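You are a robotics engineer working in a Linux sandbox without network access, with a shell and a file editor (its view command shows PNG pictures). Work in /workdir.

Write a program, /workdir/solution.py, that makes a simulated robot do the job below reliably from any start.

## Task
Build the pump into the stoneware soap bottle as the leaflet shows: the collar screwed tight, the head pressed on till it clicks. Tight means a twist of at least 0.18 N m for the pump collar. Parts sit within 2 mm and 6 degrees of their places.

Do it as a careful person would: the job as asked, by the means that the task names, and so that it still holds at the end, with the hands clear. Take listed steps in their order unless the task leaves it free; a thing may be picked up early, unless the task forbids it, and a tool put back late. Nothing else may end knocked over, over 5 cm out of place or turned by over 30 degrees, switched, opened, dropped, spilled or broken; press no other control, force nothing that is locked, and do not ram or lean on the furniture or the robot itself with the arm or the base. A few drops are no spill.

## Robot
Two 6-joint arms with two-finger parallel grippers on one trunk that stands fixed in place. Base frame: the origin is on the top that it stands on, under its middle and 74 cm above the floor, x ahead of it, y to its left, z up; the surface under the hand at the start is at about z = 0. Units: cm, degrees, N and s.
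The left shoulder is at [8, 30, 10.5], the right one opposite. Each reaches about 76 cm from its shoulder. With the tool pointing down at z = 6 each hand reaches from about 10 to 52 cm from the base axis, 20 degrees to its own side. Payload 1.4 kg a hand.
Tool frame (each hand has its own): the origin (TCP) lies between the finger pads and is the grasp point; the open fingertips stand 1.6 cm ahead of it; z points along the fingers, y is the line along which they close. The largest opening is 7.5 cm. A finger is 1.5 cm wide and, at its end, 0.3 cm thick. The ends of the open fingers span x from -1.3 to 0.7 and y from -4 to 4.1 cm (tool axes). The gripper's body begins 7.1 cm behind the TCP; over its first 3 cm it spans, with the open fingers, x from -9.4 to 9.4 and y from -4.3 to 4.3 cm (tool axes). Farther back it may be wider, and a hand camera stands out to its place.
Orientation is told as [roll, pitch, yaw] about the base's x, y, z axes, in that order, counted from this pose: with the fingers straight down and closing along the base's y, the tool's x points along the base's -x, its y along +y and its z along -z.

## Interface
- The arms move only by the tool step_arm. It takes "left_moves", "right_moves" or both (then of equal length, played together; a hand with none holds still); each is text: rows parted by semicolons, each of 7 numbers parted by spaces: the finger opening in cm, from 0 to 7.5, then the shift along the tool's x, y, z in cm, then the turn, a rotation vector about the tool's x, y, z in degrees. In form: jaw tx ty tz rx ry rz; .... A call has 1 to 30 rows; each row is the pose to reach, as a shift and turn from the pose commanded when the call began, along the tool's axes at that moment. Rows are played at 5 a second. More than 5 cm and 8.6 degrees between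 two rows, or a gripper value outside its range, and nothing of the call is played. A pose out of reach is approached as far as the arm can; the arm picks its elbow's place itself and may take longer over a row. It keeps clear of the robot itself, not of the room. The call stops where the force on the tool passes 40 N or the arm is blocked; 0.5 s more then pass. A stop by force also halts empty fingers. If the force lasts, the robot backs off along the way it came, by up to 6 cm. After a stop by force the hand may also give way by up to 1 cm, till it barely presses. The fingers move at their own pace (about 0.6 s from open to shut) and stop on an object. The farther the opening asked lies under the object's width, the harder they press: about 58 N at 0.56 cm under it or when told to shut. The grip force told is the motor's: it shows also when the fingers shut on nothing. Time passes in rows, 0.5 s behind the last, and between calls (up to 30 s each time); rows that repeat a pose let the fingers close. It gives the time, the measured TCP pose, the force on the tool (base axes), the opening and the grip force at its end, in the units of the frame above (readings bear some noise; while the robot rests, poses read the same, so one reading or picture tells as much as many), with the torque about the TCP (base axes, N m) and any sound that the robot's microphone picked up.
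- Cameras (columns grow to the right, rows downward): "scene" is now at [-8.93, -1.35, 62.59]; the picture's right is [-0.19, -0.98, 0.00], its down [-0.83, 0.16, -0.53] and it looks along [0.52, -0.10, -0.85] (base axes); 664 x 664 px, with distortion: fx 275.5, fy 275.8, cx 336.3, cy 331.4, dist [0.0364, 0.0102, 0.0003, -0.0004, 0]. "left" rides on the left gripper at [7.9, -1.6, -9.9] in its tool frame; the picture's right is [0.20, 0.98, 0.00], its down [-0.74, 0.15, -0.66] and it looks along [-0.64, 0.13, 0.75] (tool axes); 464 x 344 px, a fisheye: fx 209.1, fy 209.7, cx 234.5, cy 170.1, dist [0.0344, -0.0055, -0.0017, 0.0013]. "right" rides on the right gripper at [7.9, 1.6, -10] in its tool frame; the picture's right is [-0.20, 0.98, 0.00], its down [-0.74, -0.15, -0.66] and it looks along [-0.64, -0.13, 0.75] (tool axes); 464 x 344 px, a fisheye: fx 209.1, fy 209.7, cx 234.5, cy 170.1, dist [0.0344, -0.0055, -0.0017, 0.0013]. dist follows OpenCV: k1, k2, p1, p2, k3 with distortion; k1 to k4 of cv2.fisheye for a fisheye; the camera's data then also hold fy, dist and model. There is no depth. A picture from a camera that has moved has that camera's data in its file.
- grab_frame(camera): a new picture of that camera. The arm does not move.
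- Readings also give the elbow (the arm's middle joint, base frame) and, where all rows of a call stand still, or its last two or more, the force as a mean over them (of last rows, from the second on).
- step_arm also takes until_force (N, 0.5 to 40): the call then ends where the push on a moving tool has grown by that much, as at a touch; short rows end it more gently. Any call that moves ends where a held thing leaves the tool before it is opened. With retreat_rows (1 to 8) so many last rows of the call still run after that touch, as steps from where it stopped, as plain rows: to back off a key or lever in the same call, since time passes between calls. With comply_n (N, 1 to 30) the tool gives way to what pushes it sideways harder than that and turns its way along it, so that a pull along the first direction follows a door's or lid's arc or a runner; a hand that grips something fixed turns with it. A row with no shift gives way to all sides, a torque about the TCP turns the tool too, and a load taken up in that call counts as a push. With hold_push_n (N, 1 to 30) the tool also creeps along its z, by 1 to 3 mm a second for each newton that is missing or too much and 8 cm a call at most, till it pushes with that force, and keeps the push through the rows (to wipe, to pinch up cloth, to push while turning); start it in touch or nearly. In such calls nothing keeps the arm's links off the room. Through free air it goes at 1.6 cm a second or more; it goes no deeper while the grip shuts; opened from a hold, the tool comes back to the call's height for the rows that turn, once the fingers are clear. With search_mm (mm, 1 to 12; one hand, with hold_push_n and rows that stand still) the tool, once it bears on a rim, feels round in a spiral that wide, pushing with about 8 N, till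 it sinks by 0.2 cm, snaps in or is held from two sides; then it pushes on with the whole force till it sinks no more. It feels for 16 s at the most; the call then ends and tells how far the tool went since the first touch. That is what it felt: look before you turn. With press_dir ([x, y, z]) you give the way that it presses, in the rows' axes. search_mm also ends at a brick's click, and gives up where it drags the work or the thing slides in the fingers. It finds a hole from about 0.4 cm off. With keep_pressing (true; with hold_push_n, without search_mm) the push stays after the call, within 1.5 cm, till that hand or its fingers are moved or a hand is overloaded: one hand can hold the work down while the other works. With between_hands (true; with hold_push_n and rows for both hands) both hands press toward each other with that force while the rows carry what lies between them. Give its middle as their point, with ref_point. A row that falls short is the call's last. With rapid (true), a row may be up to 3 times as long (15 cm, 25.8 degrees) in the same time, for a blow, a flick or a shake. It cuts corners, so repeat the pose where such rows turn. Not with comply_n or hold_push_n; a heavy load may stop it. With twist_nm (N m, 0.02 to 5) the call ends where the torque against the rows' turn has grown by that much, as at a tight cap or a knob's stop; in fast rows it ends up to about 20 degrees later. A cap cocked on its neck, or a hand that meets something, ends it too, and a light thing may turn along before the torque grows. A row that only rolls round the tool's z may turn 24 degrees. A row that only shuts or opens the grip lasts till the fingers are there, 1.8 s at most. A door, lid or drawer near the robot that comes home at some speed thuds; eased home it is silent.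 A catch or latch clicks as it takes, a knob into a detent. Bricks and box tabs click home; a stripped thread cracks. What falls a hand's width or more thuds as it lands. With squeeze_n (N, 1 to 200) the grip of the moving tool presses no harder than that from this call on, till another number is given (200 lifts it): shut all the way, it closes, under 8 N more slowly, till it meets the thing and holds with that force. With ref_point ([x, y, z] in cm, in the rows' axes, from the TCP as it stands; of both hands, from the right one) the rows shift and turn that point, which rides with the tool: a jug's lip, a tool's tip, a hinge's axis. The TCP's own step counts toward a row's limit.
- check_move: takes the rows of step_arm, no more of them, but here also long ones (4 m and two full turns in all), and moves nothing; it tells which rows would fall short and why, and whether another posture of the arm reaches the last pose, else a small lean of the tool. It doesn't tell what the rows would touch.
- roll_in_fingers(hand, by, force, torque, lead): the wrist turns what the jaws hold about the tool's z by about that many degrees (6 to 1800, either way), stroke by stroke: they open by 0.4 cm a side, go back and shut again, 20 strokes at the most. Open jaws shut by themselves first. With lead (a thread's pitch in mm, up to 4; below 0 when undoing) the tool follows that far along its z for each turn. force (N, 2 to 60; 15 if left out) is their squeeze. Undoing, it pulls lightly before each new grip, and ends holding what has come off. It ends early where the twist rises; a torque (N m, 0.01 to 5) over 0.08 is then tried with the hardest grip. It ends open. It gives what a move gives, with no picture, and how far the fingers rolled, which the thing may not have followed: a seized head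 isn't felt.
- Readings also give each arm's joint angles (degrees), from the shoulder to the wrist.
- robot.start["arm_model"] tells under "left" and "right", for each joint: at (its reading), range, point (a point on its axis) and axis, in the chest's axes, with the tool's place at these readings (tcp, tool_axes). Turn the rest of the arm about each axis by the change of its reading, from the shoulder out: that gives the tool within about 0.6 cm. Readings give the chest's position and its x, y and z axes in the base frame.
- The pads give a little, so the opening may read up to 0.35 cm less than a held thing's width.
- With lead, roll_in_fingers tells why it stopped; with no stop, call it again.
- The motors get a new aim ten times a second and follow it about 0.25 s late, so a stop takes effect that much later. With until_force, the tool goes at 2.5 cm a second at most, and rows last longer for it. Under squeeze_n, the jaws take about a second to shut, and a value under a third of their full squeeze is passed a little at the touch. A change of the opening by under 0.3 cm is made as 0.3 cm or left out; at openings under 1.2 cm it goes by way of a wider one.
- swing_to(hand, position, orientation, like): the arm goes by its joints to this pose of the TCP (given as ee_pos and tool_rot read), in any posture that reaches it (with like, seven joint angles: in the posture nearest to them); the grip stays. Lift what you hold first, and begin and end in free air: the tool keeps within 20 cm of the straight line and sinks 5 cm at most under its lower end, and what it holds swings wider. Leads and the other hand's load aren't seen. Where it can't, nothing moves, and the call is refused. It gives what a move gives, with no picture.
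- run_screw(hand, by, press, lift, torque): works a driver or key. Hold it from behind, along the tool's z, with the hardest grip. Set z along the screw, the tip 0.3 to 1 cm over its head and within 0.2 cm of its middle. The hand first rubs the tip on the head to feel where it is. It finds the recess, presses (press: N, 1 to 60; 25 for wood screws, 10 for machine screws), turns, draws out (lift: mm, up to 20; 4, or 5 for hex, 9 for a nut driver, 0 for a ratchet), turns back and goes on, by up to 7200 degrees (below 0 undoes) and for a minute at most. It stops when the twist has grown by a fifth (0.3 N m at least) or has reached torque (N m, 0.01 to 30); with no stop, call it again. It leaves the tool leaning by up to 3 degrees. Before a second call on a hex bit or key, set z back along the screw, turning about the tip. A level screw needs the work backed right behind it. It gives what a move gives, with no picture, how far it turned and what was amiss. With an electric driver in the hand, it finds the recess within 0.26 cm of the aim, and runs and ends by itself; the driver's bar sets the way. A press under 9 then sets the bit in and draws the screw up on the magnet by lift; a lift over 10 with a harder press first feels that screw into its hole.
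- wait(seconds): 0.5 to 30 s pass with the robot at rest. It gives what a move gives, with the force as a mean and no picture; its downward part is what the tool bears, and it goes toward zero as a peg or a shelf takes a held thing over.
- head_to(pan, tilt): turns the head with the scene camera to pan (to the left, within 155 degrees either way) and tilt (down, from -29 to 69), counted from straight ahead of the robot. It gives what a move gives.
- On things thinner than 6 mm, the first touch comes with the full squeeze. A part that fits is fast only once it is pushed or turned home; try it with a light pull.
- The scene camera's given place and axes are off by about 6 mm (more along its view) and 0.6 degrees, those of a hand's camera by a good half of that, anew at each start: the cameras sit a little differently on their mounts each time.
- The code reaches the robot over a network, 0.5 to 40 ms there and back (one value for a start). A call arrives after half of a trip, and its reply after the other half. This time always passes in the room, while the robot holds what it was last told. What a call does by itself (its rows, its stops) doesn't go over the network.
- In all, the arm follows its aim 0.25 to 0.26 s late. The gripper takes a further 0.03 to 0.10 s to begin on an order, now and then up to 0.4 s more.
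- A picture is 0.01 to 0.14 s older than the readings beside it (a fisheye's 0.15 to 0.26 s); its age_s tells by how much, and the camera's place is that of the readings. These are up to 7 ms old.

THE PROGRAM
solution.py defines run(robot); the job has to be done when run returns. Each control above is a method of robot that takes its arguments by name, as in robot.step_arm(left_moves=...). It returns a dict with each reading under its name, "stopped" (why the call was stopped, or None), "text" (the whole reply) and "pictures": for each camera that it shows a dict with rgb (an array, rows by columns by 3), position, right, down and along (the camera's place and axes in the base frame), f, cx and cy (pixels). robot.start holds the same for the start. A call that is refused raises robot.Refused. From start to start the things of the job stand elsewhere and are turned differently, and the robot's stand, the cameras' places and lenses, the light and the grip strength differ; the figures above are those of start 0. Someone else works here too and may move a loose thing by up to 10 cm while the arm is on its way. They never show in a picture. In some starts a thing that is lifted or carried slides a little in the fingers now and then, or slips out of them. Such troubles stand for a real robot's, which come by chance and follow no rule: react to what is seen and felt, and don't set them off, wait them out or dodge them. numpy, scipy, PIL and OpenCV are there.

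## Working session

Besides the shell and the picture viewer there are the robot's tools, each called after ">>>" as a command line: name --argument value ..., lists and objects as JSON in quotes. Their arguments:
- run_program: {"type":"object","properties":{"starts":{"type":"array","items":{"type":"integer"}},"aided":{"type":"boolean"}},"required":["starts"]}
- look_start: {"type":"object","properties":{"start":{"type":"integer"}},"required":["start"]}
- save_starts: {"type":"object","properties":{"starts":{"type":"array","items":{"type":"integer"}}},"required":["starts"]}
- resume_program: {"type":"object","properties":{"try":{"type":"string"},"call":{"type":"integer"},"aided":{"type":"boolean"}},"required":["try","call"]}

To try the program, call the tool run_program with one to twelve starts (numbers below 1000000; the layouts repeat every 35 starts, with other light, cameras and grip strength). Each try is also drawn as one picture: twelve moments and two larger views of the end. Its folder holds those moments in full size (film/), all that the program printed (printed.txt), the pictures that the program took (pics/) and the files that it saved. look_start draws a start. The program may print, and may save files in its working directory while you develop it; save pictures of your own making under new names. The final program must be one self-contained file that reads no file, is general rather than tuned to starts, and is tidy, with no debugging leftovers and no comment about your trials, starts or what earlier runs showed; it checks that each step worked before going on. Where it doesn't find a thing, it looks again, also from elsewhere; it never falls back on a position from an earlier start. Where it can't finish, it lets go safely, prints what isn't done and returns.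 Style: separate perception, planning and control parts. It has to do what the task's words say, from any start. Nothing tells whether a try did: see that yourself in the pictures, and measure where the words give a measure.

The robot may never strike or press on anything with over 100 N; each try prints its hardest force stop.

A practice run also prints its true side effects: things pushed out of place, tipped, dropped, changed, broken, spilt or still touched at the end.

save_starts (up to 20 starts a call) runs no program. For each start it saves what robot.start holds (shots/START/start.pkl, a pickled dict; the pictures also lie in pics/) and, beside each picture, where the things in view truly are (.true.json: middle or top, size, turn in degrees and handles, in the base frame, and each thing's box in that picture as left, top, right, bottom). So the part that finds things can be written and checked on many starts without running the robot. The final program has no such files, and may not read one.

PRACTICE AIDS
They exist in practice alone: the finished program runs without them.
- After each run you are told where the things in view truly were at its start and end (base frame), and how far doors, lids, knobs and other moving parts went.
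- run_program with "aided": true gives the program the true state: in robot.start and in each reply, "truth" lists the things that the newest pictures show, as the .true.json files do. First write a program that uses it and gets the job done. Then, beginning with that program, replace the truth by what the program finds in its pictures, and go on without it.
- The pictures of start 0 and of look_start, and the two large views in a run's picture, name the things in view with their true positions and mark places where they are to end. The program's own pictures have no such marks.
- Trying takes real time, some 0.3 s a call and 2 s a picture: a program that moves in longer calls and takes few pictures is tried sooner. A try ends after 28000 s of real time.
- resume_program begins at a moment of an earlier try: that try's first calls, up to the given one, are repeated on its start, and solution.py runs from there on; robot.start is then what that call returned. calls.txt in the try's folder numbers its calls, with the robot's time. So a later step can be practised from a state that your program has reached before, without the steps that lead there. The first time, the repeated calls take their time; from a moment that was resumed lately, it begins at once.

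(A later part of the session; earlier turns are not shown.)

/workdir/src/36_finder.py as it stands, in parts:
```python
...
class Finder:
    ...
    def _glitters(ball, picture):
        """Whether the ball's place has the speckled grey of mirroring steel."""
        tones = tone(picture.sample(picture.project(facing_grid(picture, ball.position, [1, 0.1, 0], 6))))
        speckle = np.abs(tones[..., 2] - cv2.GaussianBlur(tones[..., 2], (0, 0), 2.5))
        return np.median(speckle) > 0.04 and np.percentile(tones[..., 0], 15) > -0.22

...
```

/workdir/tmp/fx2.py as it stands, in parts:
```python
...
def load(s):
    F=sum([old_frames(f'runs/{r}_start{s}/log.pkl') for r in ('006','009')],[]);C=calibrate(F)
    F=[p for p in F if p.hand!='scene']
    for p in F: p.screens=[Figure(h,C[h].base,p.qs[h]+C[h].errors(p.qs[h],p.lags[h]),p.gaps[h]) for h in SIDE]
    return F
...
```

View /workdir/runs/060_start3008/film.png

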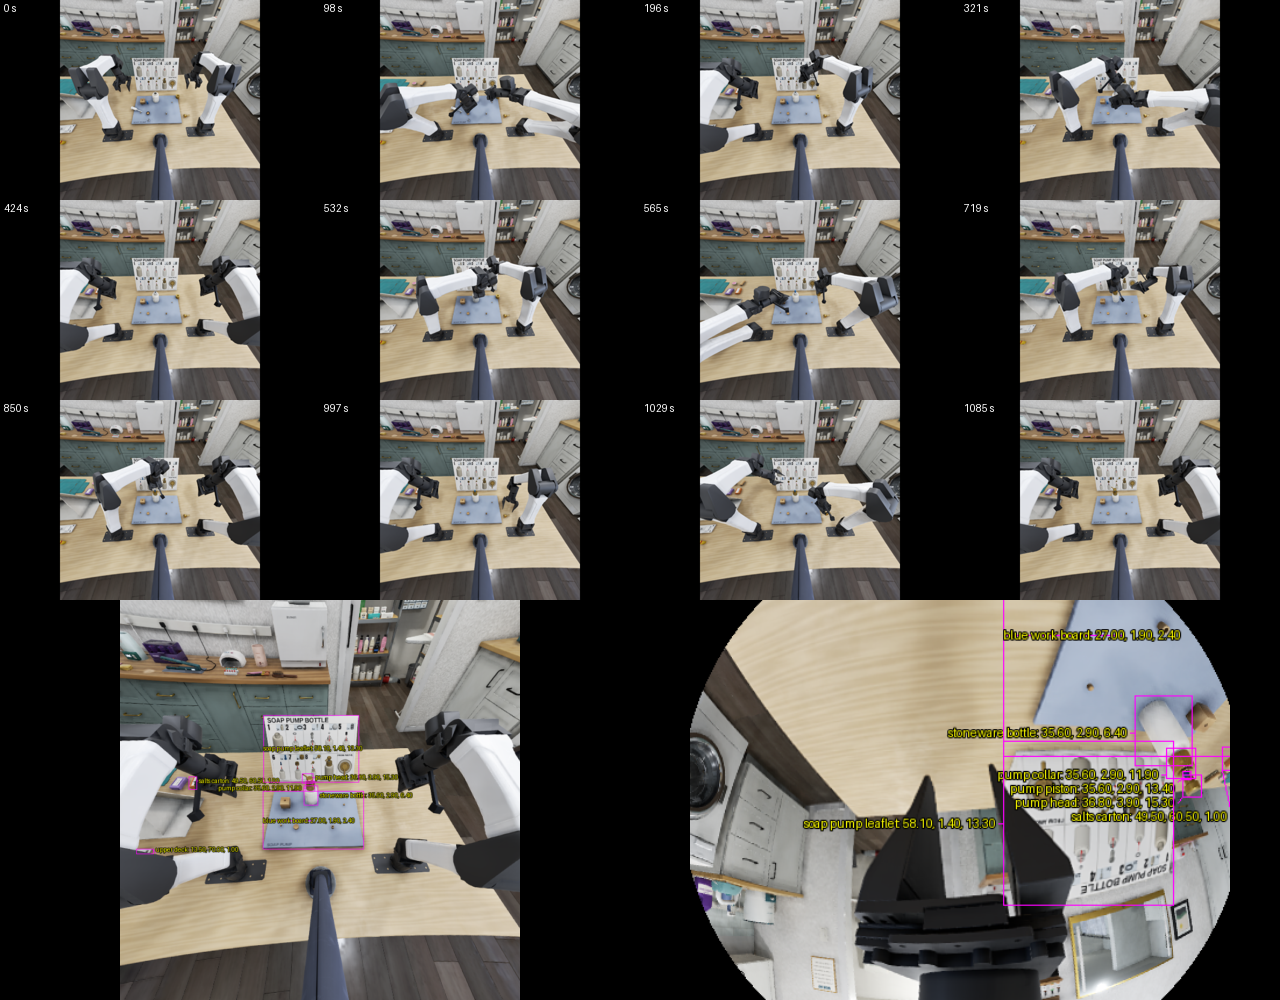

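>>> run_program --starts '[3016,3017,3018,3019,3020,3021,3022,3023]'

```text
start 3016: the program ran to its end; ended at 1267 s after 764 calls; force stops 0; side effects: none; picture: runs/061_start3016/film.png
truly, at the start (base frame, cm): stoneware bottle middle [39.9, 3.7, 6.4], turned 167.0 degrees; neck gasket middle [25.2, 4.0, 2.3], turned -82.0 degrees; pump barrel middle [34.2, -19.6, 2.3], turned 23.0 degrees; valve ball middle [26.8, -11.4, 2.9], turned -82.0 degrees; pump spring middle [37.2, 15.0, 2.3], turned 34.0 degrees; pump piston middle [30.2, -9.6, 3.0], turned -31.0 degrees; pump collar middle [27.9, 15.1, 2.7], turned 129.0 degrees; pump head middle [25.6, -24.1, 2.3], turned 61.0 degrees; soap pump leaflet middle [59.9, -11.4, 13.3], turned -91.0 degrees; salts carton middle [54.5, 50.5, 1.0], turned -175.0 degrees; blue work board middle [31.6, -2.7, 2.4], turned -82.0 degrees; lavender soap middle [54.0, 58.5, 1.1], turned 175.0 degrees; nail brush middle [66.0, 50.5, 1.1], turned 170.0 degrees; gift box leaflet middle [35.1, 65.0, 13.3], turned 90.0 degrees; upper deck middle [18.5, 60.0, 1.0], turned -90.0 degrees; boat funnel middle [9.5, 53.5, 2.2], turned -90.0 degrees
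truly, at the end (base frame, cm): stoneware bottle middle [40.1, 3.9, 6.4], turned 164.0 degrees; pump piston middle [40.1, 3.9, 13.4], turned -77.0 degrees; pump collar middle [40.1, 3.9, 11.9], turned 109.0 degrees; pump head middle [41.1, 5.0, 15.3], turned 138.0 degrees; blue work board middle [31.7, -2.6, 2.4], turned -82.0 degrees; upper deck middle [18.5, 60.0, 1.0], turned -90.0 degrees; gift box leaflet middle [35.1, 65.0, 13.3], turned 90.0 degrees; salts carton middle [54.5, 50.5, 1.0], turned -175.0 degrees; soap pump leaflet middle [59.9, -11.4, 13.3], turned -91.0 degrees; lavender soap middle [54.0, 58.5, 1.1], turned 175.0 degrees
the gasket has slipped out of the fingers
the barrel has slipped out of the fingers
the barrel has slipped out of the fingers
the collar has slipped out of the fingers
the collar is not to be seen in its place
The pump is built.

start 3017: the program ran to its end; ended at 983 s after 637 calls; force stops 0; side effects: none; picture: runs/061_start3017/film.png
truly, at the start (base frame, cm): stoneware bottle middle [37.9, 10.7, 6.4], turned -3.0 degrees; neck gasket middle [27.5, 19.5, 2.3], turned -90.0 degrees; pump barrel middle [46.1, -6.8, 2.2], turned -96.0 degrees; pump spring middle [17.5, 12.5, 1.1], turned -93.0 degrees; pump piston middle [32.8, 16.9, 3.0], turned -162.0 degrees; pump collar middle [32.9, 24.4, 2.7], turned -127.0 degrees; pump head middle [21.3, 19.8, 2.3], turned -108.0 degrees; blue work board middle [33.0, 12.0, 2.4], turned -90.0 degrees; soap pump leaflet middle [59.3, 17.5, 13.3], turned -90.0 degrees
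truly, at the end (base frame, cm): stoneware bottle middle [37.9, 10.5, 6.4], turned -6.0 degrees; pump piston middle [37.9, 10.5, 13.4], turned 107.0 degrees; pump collar middle [37.9, 10.5, 11.9], turned 176.0 degrees; pump head middle [36.5, 11.3, 15.3], turned -120.0 degrees; blue work board middle [33.0, 12.0, 2.4], turned -90.0 degrees; soap pump leaflet middle [59.3, 17.5, 13.3], turned -90.0 degrees
The pump is built.

start 3018: the program ran to its end; ended at 956 s after 605 calls; force stops 0; side effects: none; picture: runs/061_start3018/film.png
truly, at the start (base frame, cm): stoneware bottle middle [34.4, -3.1, 6.4], turned -141.0 degrees; neck gasket middle [22.5, 4.5, 2.3], turned -90.0 degrees; pump barrel middle [32.2, 14.2, 2.2], turned -43.0 degrees; valve ball middle [22.0, -11.0, 2.9], turned -90.0 degrees; pump spring middle [25.8, 19.3, 1.1], turned -46.0 degrees; pump piston middle [26.9, -13.5, 3.0], turned -60.0 degrees; pump collar middle [20.8, 14.1, 2.7], turned 156.0 degrees; pump head middle [40.8, -14.4, 2.3], turned -121.0 degrees; salts carton middle [49.5, 55.5, 1.0], turned -175.0 degrees; soap pump leaflet middle [58.7, 3.9, 13.3], turned -96.0 degrees; blue work board middle [28.0, -3.0, 2.4], turned -90.0 degrees; nail brush middle [61.0, 55.5, 1.1], turned 170.0 degrees; lavender soap middle [49.0, 63.5, 1.1], turned 175.0 degrees; balm tin middle [60.5, 63.5, 1.0], turned 90.0 degrees; gift box leaflet middle [30.1, 70.0, 13.3], turned 90.0 degrees
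truly, at the end (base frame, cm): stoneware bottle middle [34.6, -3.0, 6.4], turned -144.0 degrees; pump piston middle [34.7, -3.0, 13.4], turned -63.0 degrees; pump collar middle [34.6, -3.0, 11.9], turned 123.0 degrees; pump head middle [33.2, -3.4, 15.3], turned -75.0 degrees; blue work board middle [28.0, -3.0, 2.4], turned -90.0 degrees; salts carton middle [49.5, 55.5, 1.0], turned -175.0 degrees; gift box leaflet middle [30.1, 70.0, 13.3], turned 90.0 degrees; upper deck middle [13.5, 65.0, 1.0], turned -90.0 degrees; soap pump leaflet middle [58.7, 3.9, 13.3], turned -96.0 degrees; lavender soap middle [49.0, 63.5, 1.1], turned 175.0 degrees; nail brush middle [61.0, 55.5, 1.1], turned 170.0 degrees
The pump is built.

start 3019: the program ran to its end; ended at 983 s after 646 calls; force stops 0; side effects: none; picture: runs/061_start3019/film.png
truly, at the start (base frame, cm): stoneware bottle middle [35.0, -5.8, 6.4], turned 69.0 degrees; neck gasket middle [22.3, 2.4, 2.3], turned -92.0 degrees; pump barrel middle [27.0, -23.7, 2.2], turned -176.0 degrees; valve ball middle [21.2, -13.1, 2.9], turned -92.0 degrees; pump spring middle [16.6, 4.1, 2.3], turned -49.0 degrees; pump piston middle [26.1, 1.5, 3.0], turned -109.0 degrees; pump collar middle [20.1, -7.2, 2.7], turned 82.0 degrees; pump head middle [34.9, -30.3, 1.1], turned 95.0 degrees; salts carton middle [49.5, 50.5, 1.0], turned -175.0 degrees; soap pump leaflet middle [57.5, -10.3, 13.3], turned -80.0 degrees; blue work board middle [27.5, -5.3, 2.4], turned -92.0 degrees; nail brush middle [61.0, 50.5, 1.1], turned 170.0 degrees; lavender soap middle [49.0, 58.5, 1.1], turned 175.0 degrees; gift box leaflet middle [30.1, 65.0, 13.3], turned 90.0 degrees; balm tin middle [60.5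, 58.5, 1.0], turned 90.0 degrees; teal gift box inner wall middle [56.0, 67.9, 0.2], turned to -0.0 degrees (shut 90.0, open 0.0)
truly, at the end (base frame, cm): stoneware bottle middle [35.2, -5.9, 6.4], turned 64.0 degrees; pump piston middle [35.2, -5.9, 13.4], turned -131.0 degrees; pump collar middle [35.2, -5.9, 11.9], turned 21.0 degrees; pump head middle [36.6, -6.6, 15.3], turned 62.0 degrees; blue work board middle [27.5, -5.3, 2.4], turned -92.0 degrees; salts carton middle [49.5, 50.5, 1.0], turned -175.0 degrees; gift box leaflet middle [30.1, 65.0, 13.3], turned 90.0 degrees; soap pump leaflet middle [57.5, -10.3, 13.3], turned -80.0 degrees; lavender soap middle [49.0, 58.5, 1.1], turned 175.0 degrees; nail brush middle [61.0, 50.5, 1.1], turned 170.0 degrees
truly, parts that move: teal gift box inner wall turns from 90 (shut) to 0 (open) degrees: -0 at the start, -0 to -0 on the way, -0 at the end
The pump is built.

start 3020: the program ran to its end; ended at 1025 s after 645 calls; force stops 0; side effects: none; picture: runs/061_start3020/film.png
truly, at the start (base frame, cm): stoneware bottle middle [34.1, -2.6, 6.4], turned 151.0 degrees; neck gasket middle [27.5, -0.2, 2.3], turned -92.0 degrees; pump barrel middle [43.1, 6.4, 2.2], turned 36.0 degrees; valve ball middle [26.6, -15.7, 2.9], turned -92.0 degrees; pump spring middle [22.4, -8.8, 2.3], turned 26.0 degrees; pump piston middle [33.5, -10.0, 3.0], turned -24.0 degrees; pump collar middle [27.6, 8.6, 2.7], turned 118.0 degrees; pump head middle [42.4, -28.2, 2.3], turned 43.0 degrees; blue work board middle [32.8, -7.9, 2.4], turned -92.0 degrees; salts carton middle [54.5, 55.5, 1.0], turned -175.0 degrees; soap pump leaflet middle [65.3, -6.1, 13.3], turned -89.0 degrees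; lavender soap middle [54.0, 63.5, 1.1], turned 175.0 degrees; nail brush middle [66.0, 55.5, 1.1], turned 170.0 degrees; gift box leaflet middle [35.1, 70.0, 13.3], turned 90.0 degrees; balm tin middle [65.5, 63.5, 1.0], turned 90.0 degrees
truly, at the end (base frame, cm): stoneware bottle middle [34.3, -2.6, 6.4], turned 152.0 degrees; pump piston middle [34.4, -2.7, 13.4], turned -21.0 degrees; pump collar middle [34.3, -2.6, 11.9], turned 47.0 degrees; pump head middle [33.5, -4.0, 15.4], turned -32.0 degrees; blue work board middle [32.8, -7.9, 2.4], turned -92.0 degrees; salts carton middle [54.5, 55.5, 1.0], turned -175.0 degrees; gift box leaflet middle [35.1, 70.0, 13.3], turned 90.0 degrees
The pump is built.

start 3021: the program ran to its end; ended at 1057 s after 712 calls; force stops 0; side effects: none; picture: runs/061_start3021/film.png
truly, at the start (base frame, cm): stoneware bottle middle [35.6, -7.2, 6.4], turned 96.0 degrees; neck gasket middle [21.6, 0.5, 2.3], turned -93.0 degrees; pump barrel middle [14.4, -1.0, 2.2], turned 132.0 degrees; valve ball middle [20.6, -15.0, 2.9], turned -92.0 degrees; pump spring middle [16.2, 8.8, 2.3], turned -44.0 degrees; pump piston middle [26.5, -15.8, 3.0], turned -82.0 degrees; pump collar middle [13.5, 2.0, 2.7], turned -56.0 degrees; pump head middle [20.3, -6.7, 2.3], turned 66.0 degrees; salts carton middle [49.5, 50.5, 1.0], turned -175.0 degrees; blue work board middle [26.8, -7.2, 2.4], turned -92.0 degrees; soap pump leaflet middle [58.1, -5.6, 13.3], turned -94.0 degrees; nail brush middle [61.0, 50.5, 1.1], turned 170.0 degrees; lavender soap middle [49.0, 58.5, 1.1], turned 175.0 degrees; gift box leaflet middle [30.1, 65.0, 13.3], turned 90.0 degrees; upper deck middle [13.5, 60.0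, 1.0], turned -90.0 degrees; teal gift box inner wall middle [56.0, 67.9, 0.2], turned to -0.0 degrees (shut 90.0, open 0.0)
truly, at the end (base frame, cm): stoneware bottle middle [35.6, -7.1, 6.4], turned 95.0 degrees; pump piston middle [35.6, -7.1, 13.4], turned -164.0 degrees; pump collar middle [35.6, -7.1, 11.9], turned 163.0 degrees; pump head middle [37.1, -7.3, 15.3], turned 83.0 degrees; blue work board middle [26.8, -7.2, 2.4], turned -92.0 degrees; salts carton middle [49.5, 50.5, 1.0], turned -175.0 degrees; gift box leaflet middle [30.1, 65.0, 13.3], turned 90.0 degrees; upper deck middle [13.5, 60.0, 1.0], turned -90.0 degrees; lavender soap middle [49.0, 58.5, 1.1], turned 175.0 degrees; soap pump leaflet middle [58.1, -5.6, 13.3], turned -94.0 degrees; nail brush middle [61.0, 50.5, 1.1], turned 170.0 degrees
truly, parts that move: teal gift box inner wall turns from 90 (shut) to 0 (open) degrees: -0 at the start, -0 to -0 on the way, -0 at the end
the gasket has not come up with the fingers
the gasket is not where it was seen
The pump is built.

start 3022: the program ran to its end; ended at 1033 s after 677 calls; force stops 0; side effects: none; picture: runs/061_start3022/film.png
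truly, at the start (base frame, cm): stoneware bottle middle [29.0, -8.0, 6.4], turned -90.0 degrees; neck gasket middle [22.5, -0.5, 2.3], turned -90.0 degrees; pump barrel middle [43.6, -6.3, 1.5], turned -149.0 degrees; valve ball middle [22.0, -16.0, 2.9], turned -90.0 degrees; pump spring middle [14.8, -2.7, 2.3], turned -52.0 degrees; pump piston middle [34.5, -15.5, 3.0], turned -90.0 degrees; pump collar middle [16.7, 5.0, 2.7], turned -92.0 degrees; pump head middle [25.5, 6.9, 2.3], turned 76.0 degrees; salts carton middle [49.5, 50.5, 1.0], turned -175.0 degrees; soap pump leaflet middle [57.6, -9.4, 13.3], turned -93.0 degrees; blue work board middle [28.0, -8.0, 2.4], turned -90.0 degrees; nail brush middle [61.0, 50.5, 1.1], turned 170.0 degrees; lavender soap middle [49.0, 58.5, 1.1], turned 175.0 degrees; gift box leaflet middle [30.1, 65.0, 13.3], turned 90.0 degrees; balm tin middle [60.5, 58.5, 1.0], turned 90.0 degrees; upper deck middle [13.5, 60.0, 1.0], turned -90.0 degrees
truly, at the end (base frame, cm): stoneware bottle middle [28.9, -7.8, 6.4], turned -96.0 degrees; pump piston middle [28.9, -7.8, 13.4], turned -99.0 degrees; pump collar middle [28.9, -7.8, 11.9], turned -145.0 degrees; pump head middle [30.4, -8.1, 15.3], turned 79.0 degrees; blue work board middle [28.0, -8.0, 2.4], turned -90.0 degrees; salts carton middle [49.5, 50.5, 1.0], turned -175.0 degrees; gift box leaflet middle [30.1, 65.0, 13.3], turned 90.0 degrees; upper deck middle [13.5, 60.0, 1.0], turned -90.0 degrees; soap pump leaflet middle [57.6, -9.4, 13.3], turned -93.0 degrees; lavender soap middle [49.0, 58.5, 1.1], turned 175.0 degrees; nail brush middle [61.0, 50.5, 1.1], turned 170.0 degrees
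The pump is built.

start 3023: the program ran to its end; ended at 953 s after 631 calls; force stops 0; side effects: none; picture: runs/061_start3023/film.png
truly, at the start (base frame, cm): stoneware bottle middle [34.5, 2.9, 6.4], turned 141.0 degrees; neck gasket middle [26.9, 14.7, 2.3], turned -89.0 degrees; pump barrel middle [42.8, 17.1, 2.2], turned -15.0 degrees; valve ball middle [26.6, -0.8, 2.9], turned -89.0 degrees; pump spring middle [39.6, 24.4, 2.3], turned -178.0 degrees; pump piston middle [38.4, 15.8, 3.0], turned -133.0 degrees; pump collar middle [17.2, 5.2, 2.2], turned 157.0 degrees; pump head middle [43.9, -7.9, 2.3], turned -144.0 degrees; blue work board middle [32.5, 7.3, 2.4], turned -89.0 degrees; soap pump leaflet middle [62.8, 0.2, 13.3], turned -101.0 degrees; salts carton middle [54.5, 65.5, 1.0], turned -175.0 degrees
truly, at the end (base frame, cm): stoneware bottle middle [34.2, 2.9, 6.4], turned 136.0 degrees; pump piston middle [34.2, 2.9, 13.4], turned 119.0 degrees; pump collar middle [34.2, 2.9, 11.9], turned -131.0 degrees; pump head middle [32.9, 3.6, 15.3], turned -118.0 degrees; blue work board middle [32.5, 7.3, 2.4], turned -89.0 degrees
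The pump is built.
```

View /workdir/runs/061_start3016/film.png

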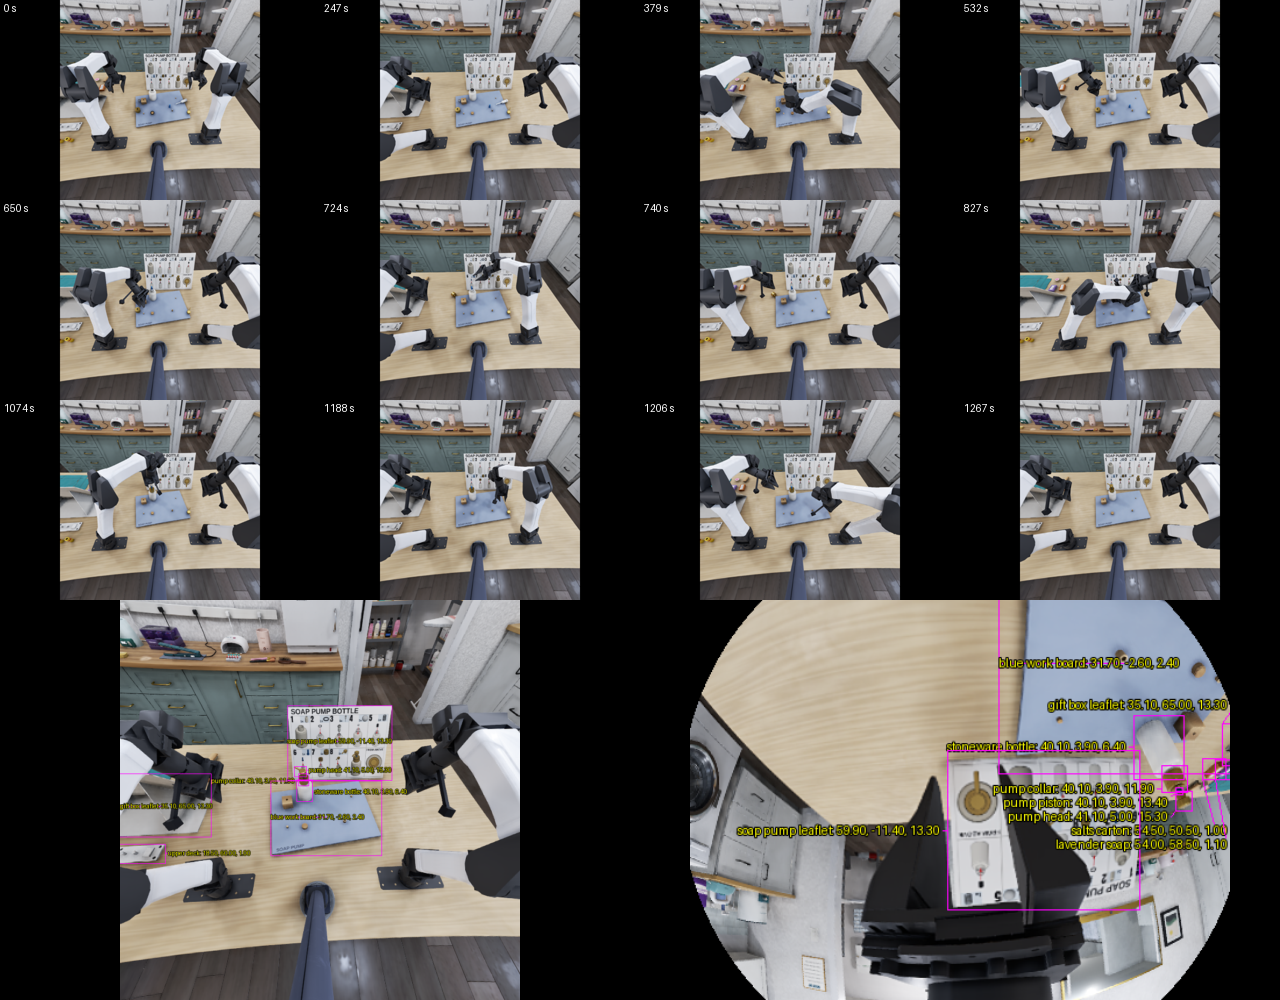

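```bash
cd /workdir; cat tmp/v4.py; cat tmp/pc.py; ls runs/061_start3016/pics | wc -l; ls runs/061_start3016/pics | head -12; sed -n '20,30p' runs/061_start3016/calls.txt
```

```text
import sys,cv2,glob,numpy as np
run=sys.argv[1]; ids=[int(i) for i in sys.argv[2].split(',')]; crop=len(sys.argv)>3
ims=[]
for i in ids:
    for f in glob.glob('/workdir/runs/%s/pics/%03d_*.png'%(run,i)):
        im=cv2.imread(f)
        if crop and im.shape[0]<400: im=im[40:240,100:370]
        if crop and im.shape[0]>400: im=im[230:430,200:470]
        im=cv2.resize(im,(324,240),interpolation=cv2.INTER_AREA if not crop else cv2.INTER_CUBIC)
        cv2.putText(im,f.split('/')[-1][:-4],(2,14),0,0.5,(0,0,255),1); ims.append(im)
ims+=[0*ims[0]]*(-len(ims)%4)
cv2.imwrite('/workdir/tmp/v.png',np.vstack([np.hstack(ims[i:i+4]) for i in range(0,len(ims),4)]))
import sys,glob
run=sys.argv[1]
pics=sorted((int(f.split('/')[-1].split('_')[0]),f.split('_')[-1][:-4]) for f in glob.glob('/workdir/runs/%s/pics/*.png'%run))[3:]
calls=[l.split() for l in open('/workdir/runs/%s/calls.txt'%run) if l[0].isdigit()]
k=0
for c in calls:
    p=''
    if c[3]=='grab_frame': p=pics[k]; k+=1
    if int(sys.argv[2])<=int(c[0])<=int(sys.argv[3]): print(*c,p)
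540
000_left.json
000_left.png
000_right.json
000_right.png
000_scene.json
000_scene.png
003_scene.json
003_scene.png
005_scene.json
005_scene.png
007_left.json
007_left.png
20 27.1 s grab_frame
21 30.4 s step_arm
22 30.4 s grab_frame
23 30.6 s grab_frame
24 37.6 s step_arm
25 39.3 s step_arm
26 40.4 s grab_frame
27 43.8 s step_arm
28 43.9 s grab_frame
29 44.0 s grab_frame
30 50.3 s step_arm
```

```bash
cd /workdir && cat runs/061_start3016/pics/007_left.json | head -c 600; echo; cat > tmp/inside.py <<'EOF'
import sys,glob,json,cv2,numpy as np
# montage of the pictures taken straight down the barrel
rows=[]
for spec in sys.argv[1:]:
    run,x,y=spec.split(',')
    b=np.array([float(x),float(y),12.0])
    ims=[]
    for f in sorted(glob.glob('/workdir/runs/%s/pics/*.json'%run),key=lambda f:int(f.split('/')[-1].split('_')[0])):
        if 'scene' in f or 'true' in f: continue
        d=json.load(open(f)); p=np.array(d['position']); v=b-p
        if np.linalg.norm(v[:2])<1.9 and 7<-v[2]<15.5:
            R=np.array([d['right'],d['down'],d['along']]); c=R@v
            th=np.arctan2(np.hypot(c[0],c[1]),c[2]); u=c[:2]/np.hypot(c[0],c[1])*th*d['f']+[d['cx'],d['cy']]
            im=cv2.imread(f[:-5]+'.png'); im=cv2.copyMakeBorder(im,80,80,80,80,0)
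            u=(u+80).astype(int); w=48
            if not (w<u[0]<im.shape[1]-w and w<u[1]<im.shape[0]-w): continue
            im=cv2.resize(im[u[1]-w:u[1]+w,u[0]-w:u[0]+w],(160,160),interpolation=cv2.INTER_CUBIC)
            cv2.putText(im,run[-4:]+' '+f.split('/')[-1][:-5],(2,12),0,0.42,(0,0,255),1); ims.append(im)
    ims=ims[:4]; ims+=[np.zeros((160,160,3),np.uint8)]*(4-len(ims)); rows.append(np.hstack(ims))
rows+=[0*rows[0]]*(len(rows)%2)
cv2.imwrite('/workdir/tmp/v.png',np.vstack([np.hstack(rows[i:i+2]) for i in range(0,len(rows),2)]))
EOF
python3 tmp/inside.py 060_start3008,35.5,2.8 060_start3009,36.3,1.9 060_start3010,41.1,6.4 060_start3011,30,2.7 060_start3012,35.9,0.2 060_start3013,30.5,-13.8 060_start3014,37.9,-3 060_start3015,30.4,5.1 061_start3016,40,3.8 061_start3017,37.9,10.6 061_start3018,34.5,-3.1 061_start3019,35,-5.8 061_start3020,34.2,-2.6 061_start3021,35.6,-7.2 061_start3022,29,-7.9 061_start3023,34.4,2.9
```

```text
{"position": [15.26, 31.48, 25.36], "right": [0.0285, 0.994, -0.1059], "down": [0.4824, 0.0791, 0.8724], "along": [0.8755, -0.0759, -0.4772], "f": 209.1, "cx": 234.5, "cy": 170.1, "fy": 209.7, "dist": [0.0344, -0.0055, -0.0017, 0.0013], "model": "fisheye", "age_s": 0.251}
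```

View /workdir/tmp/v.png

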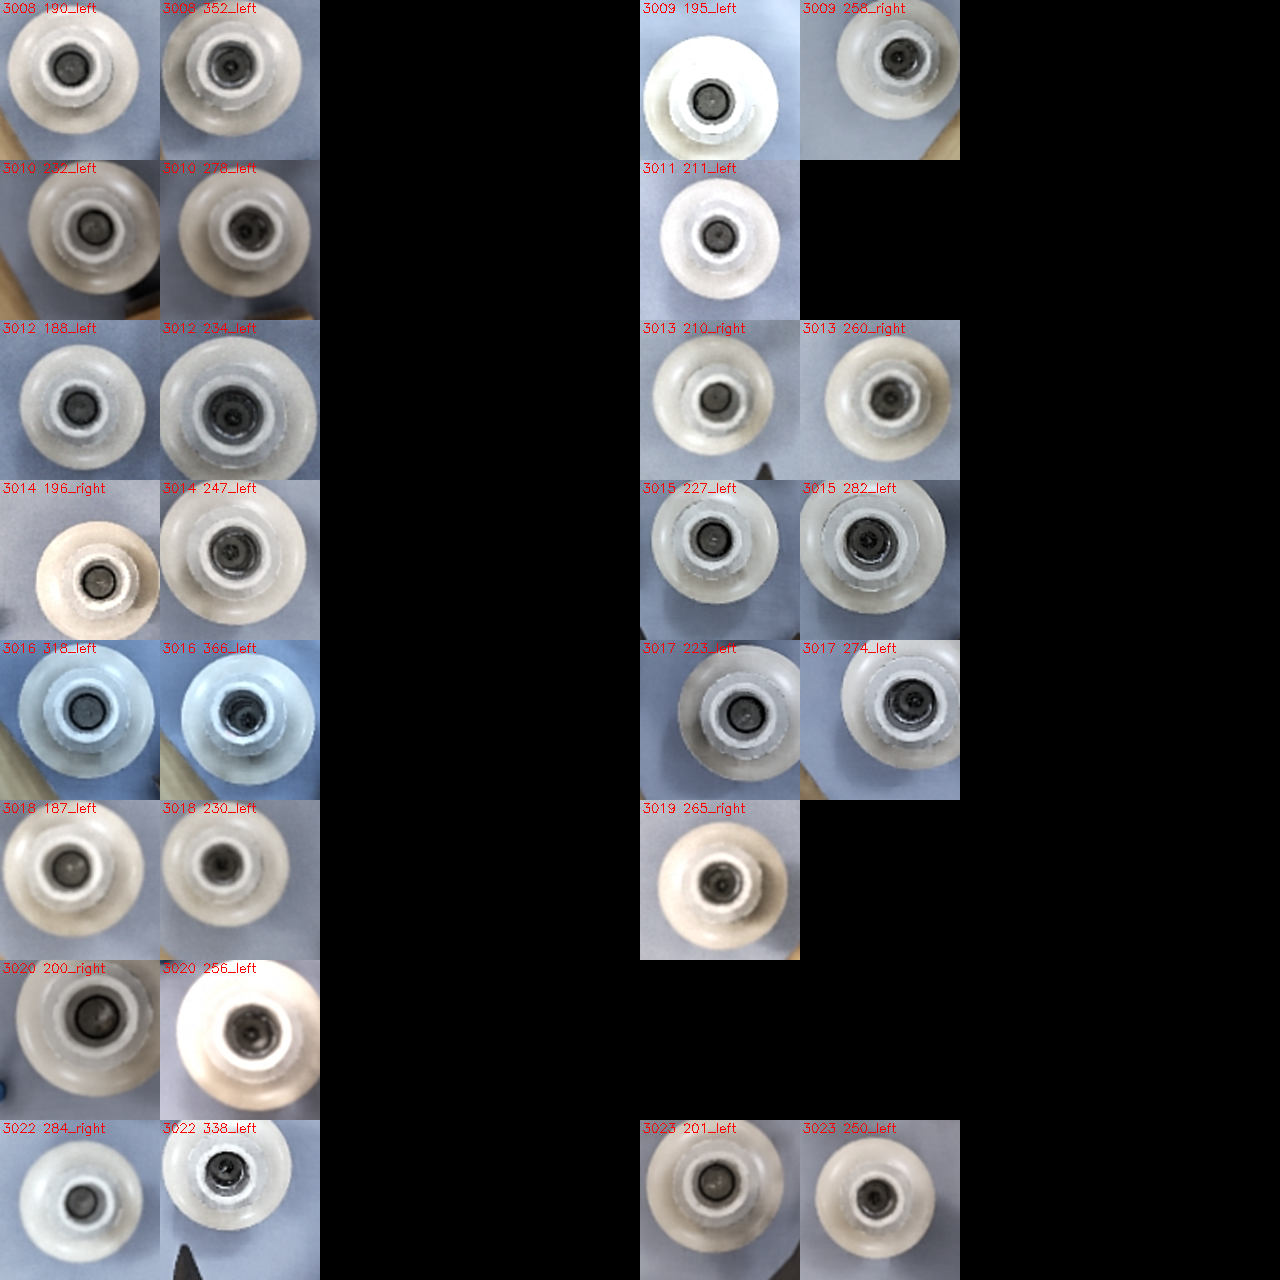

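```bash
cd /workdir && for r in 055_start1003 055_start2001 057_start3006; do echo == $r; grep -E "tighten turn|stroke collar" runs/$r/log.txt | tail -14 | cut -c1-75; done
```

```text
== 055_start1003
[444 728s] stroke collar [9.26] lag [-0.36  1.17 -1.55  1.18  0.58 -0.66] T
[466 769s] stroke collar [9.21] lag [-0.26  0.34  0.8  -1.02 -0.61 -0.37] T
[474 783s]   tighten turn 3.0 twist 0.058 holder -0.043 read 3.1 F [2.  1.5
[475 784s]   tighten turn 6.1 twist 0.048 holder -0.064 read 5.9 F [1.5 0.6
[476 785s]   tighten turn 8.9 twist 0.071 holder -0.048 read 8.9 F [1.1 1.2
[477 786s]   tighten turn 11.9 twist 0.099 holder -0.075 read 11.8 F [-0.2 
[478 787s]   tighten turn 14.8 twist 0.125 holder -0.121 read 14.4 F [-1.8 
[480 789s]   tighten turn 15.6 twist 0.205 holder -0.177 read 15.4 F [-1.9 
[482 791s]   tighten turn 16.5 twist 0.245 holder -0.273 read 16.3 F [ 0.  
[484 793s]   tighten turn 17.5 twist 0.299 holder -0.251 read 17.3 F [-1.  
[486 796s]   tighten turn 18.5 twist 0.321 holder -0.317 read 18.3 F [-2.5 
[488 798s]   tighten turn 19.5 twist 0.408 holder -0.369 read 19.4 F [-2.7 
[490 800s]   tighten turn 20.7 twist 0.428 holder -0.377 read 20.7 F [-2.4 
[502 815s] stroke collar [9.22] lag [ 0.27 -0.86  0.64  0.82 -0.67  0.34] T
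== 055_start2001
[558 927s]   tighten turn 20.1 twist 0.377 holder -0.369 read 20.1 F [-2.3 
[560 930s]   tighten turn 21.3 twist 0.344 holder -0.273 read 21.2 F [-2.1 
[561 931s]   tighten turn 22.2 twist 0.336 holder -0.292 read 22.3 F [-2.4 
[562 932s]   tighten turn 23.3 twist 0.217 holder -0.283 read 23.3 F [-2.5 
[563 933s]   tighten turn 24.3 twist 0.283 holder -0.308 read 24.3 F [-2.2 
[564 934s]   tighten turn 25.3 twist 0.236 holder -0.266 read 25.7 F [-1.4 
[565 936s]   tighten turn 26.7 twist 0.270 holder -0.240 read 27.1 F [-1.9 
[566 937s]   tighten turn 28.1 twist 0.229 holder -0.164 read 28.5 F [-1.7 
[567 938s]   tighten turn 29.5 twist 0.352 holder -0.308 read 29.5 F [-2.4 
[568 939s]   tighten turn 30.5 twist 0.376 holder -0.336 read 30.6 F [-2.5 
[577 951s] stroke collar [9.19] lag [-0.67 -1.08  0.88 -1.15  1.03 -0.51] T
[579 955s]   tighten turn 3.0 twist 0.358 holder -0.284 read 1.9 F [-2.2 -1
[581 957s]   tighten turn 3.0 twist 0.478 holder -0.485 read 2.3 F [-1.8 -1
[593 972s] stroke collar [9.26] lag [ 0.09 -0.9  -0.83  1.06 -0.43  0.51] T
== 057_start3006
[598 946s]   tighten turn 25.2 twist 0.199 holder -0.141 read 24.8 F [-1.2 
[599 947s]   tighten turn 25.8 twist 0.224 holder -0.197 read 25.2 F [-3.  
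[600 948s]   tighten turn 26.2 twist 0.228 holder -0.184 read 25.6 F [-2.3 
[601 949s]   tighten turn 26.6 twist 0.237 holder -0.198 read 26.3 F [-2.3 
[602 950s]   tighten turn 27.3 twist 0.263 holder -0.192 read 26.8 F [-3.1 
[604 952s]   tighten turn 27.9 twist 0.206 holder -0.211 read 27.4 F [-2.  
[605 954s]   tighten turn 28.4 twist 0.249 holder -0.235 read 27.9 F [-2.4 
[606 955s]   tighten turn 28.9 twist 0.247 holder -0.274 read 28.6 F [-2.4 
[607 956s]   tighten turn 29.6 twist 0.274 holder -0.211 read 29.2 F [-3.3 
[609 958s]   tighten turn 30.2 twist 0.289 holder -0.231 read 29.9 F [-2.7 
[619 970s] stroke collar [9.22] lag [-0.42 -1.23  0.87 -1.06  0.68 -0.59] T
[623 977s]   tighten turn 3.0 twist 0.411 holder -0.385 read 1.3 F [-2.8  0
[625 979s]   tighten turn 2.7 twist 0.482 holder -0.409 read 2.4 F [-0.2 -0
[637 994s] stroke collar [9.23] lag [ 0.56 -0.99  0.73  0.95 -1.12  0.77] T
```

```bash
cd /workdir && sed -i 's/<1.9 and 7<-v\[2\]<15.5/<2.9 and 7<-v[2]<17/' tmp/inside.py && python3 tmp/inside.py 060_start3011,30,2.7 061_start3019,35,-5.8 061_start3021,35.6,-7.2
```

```text
(no output)
```

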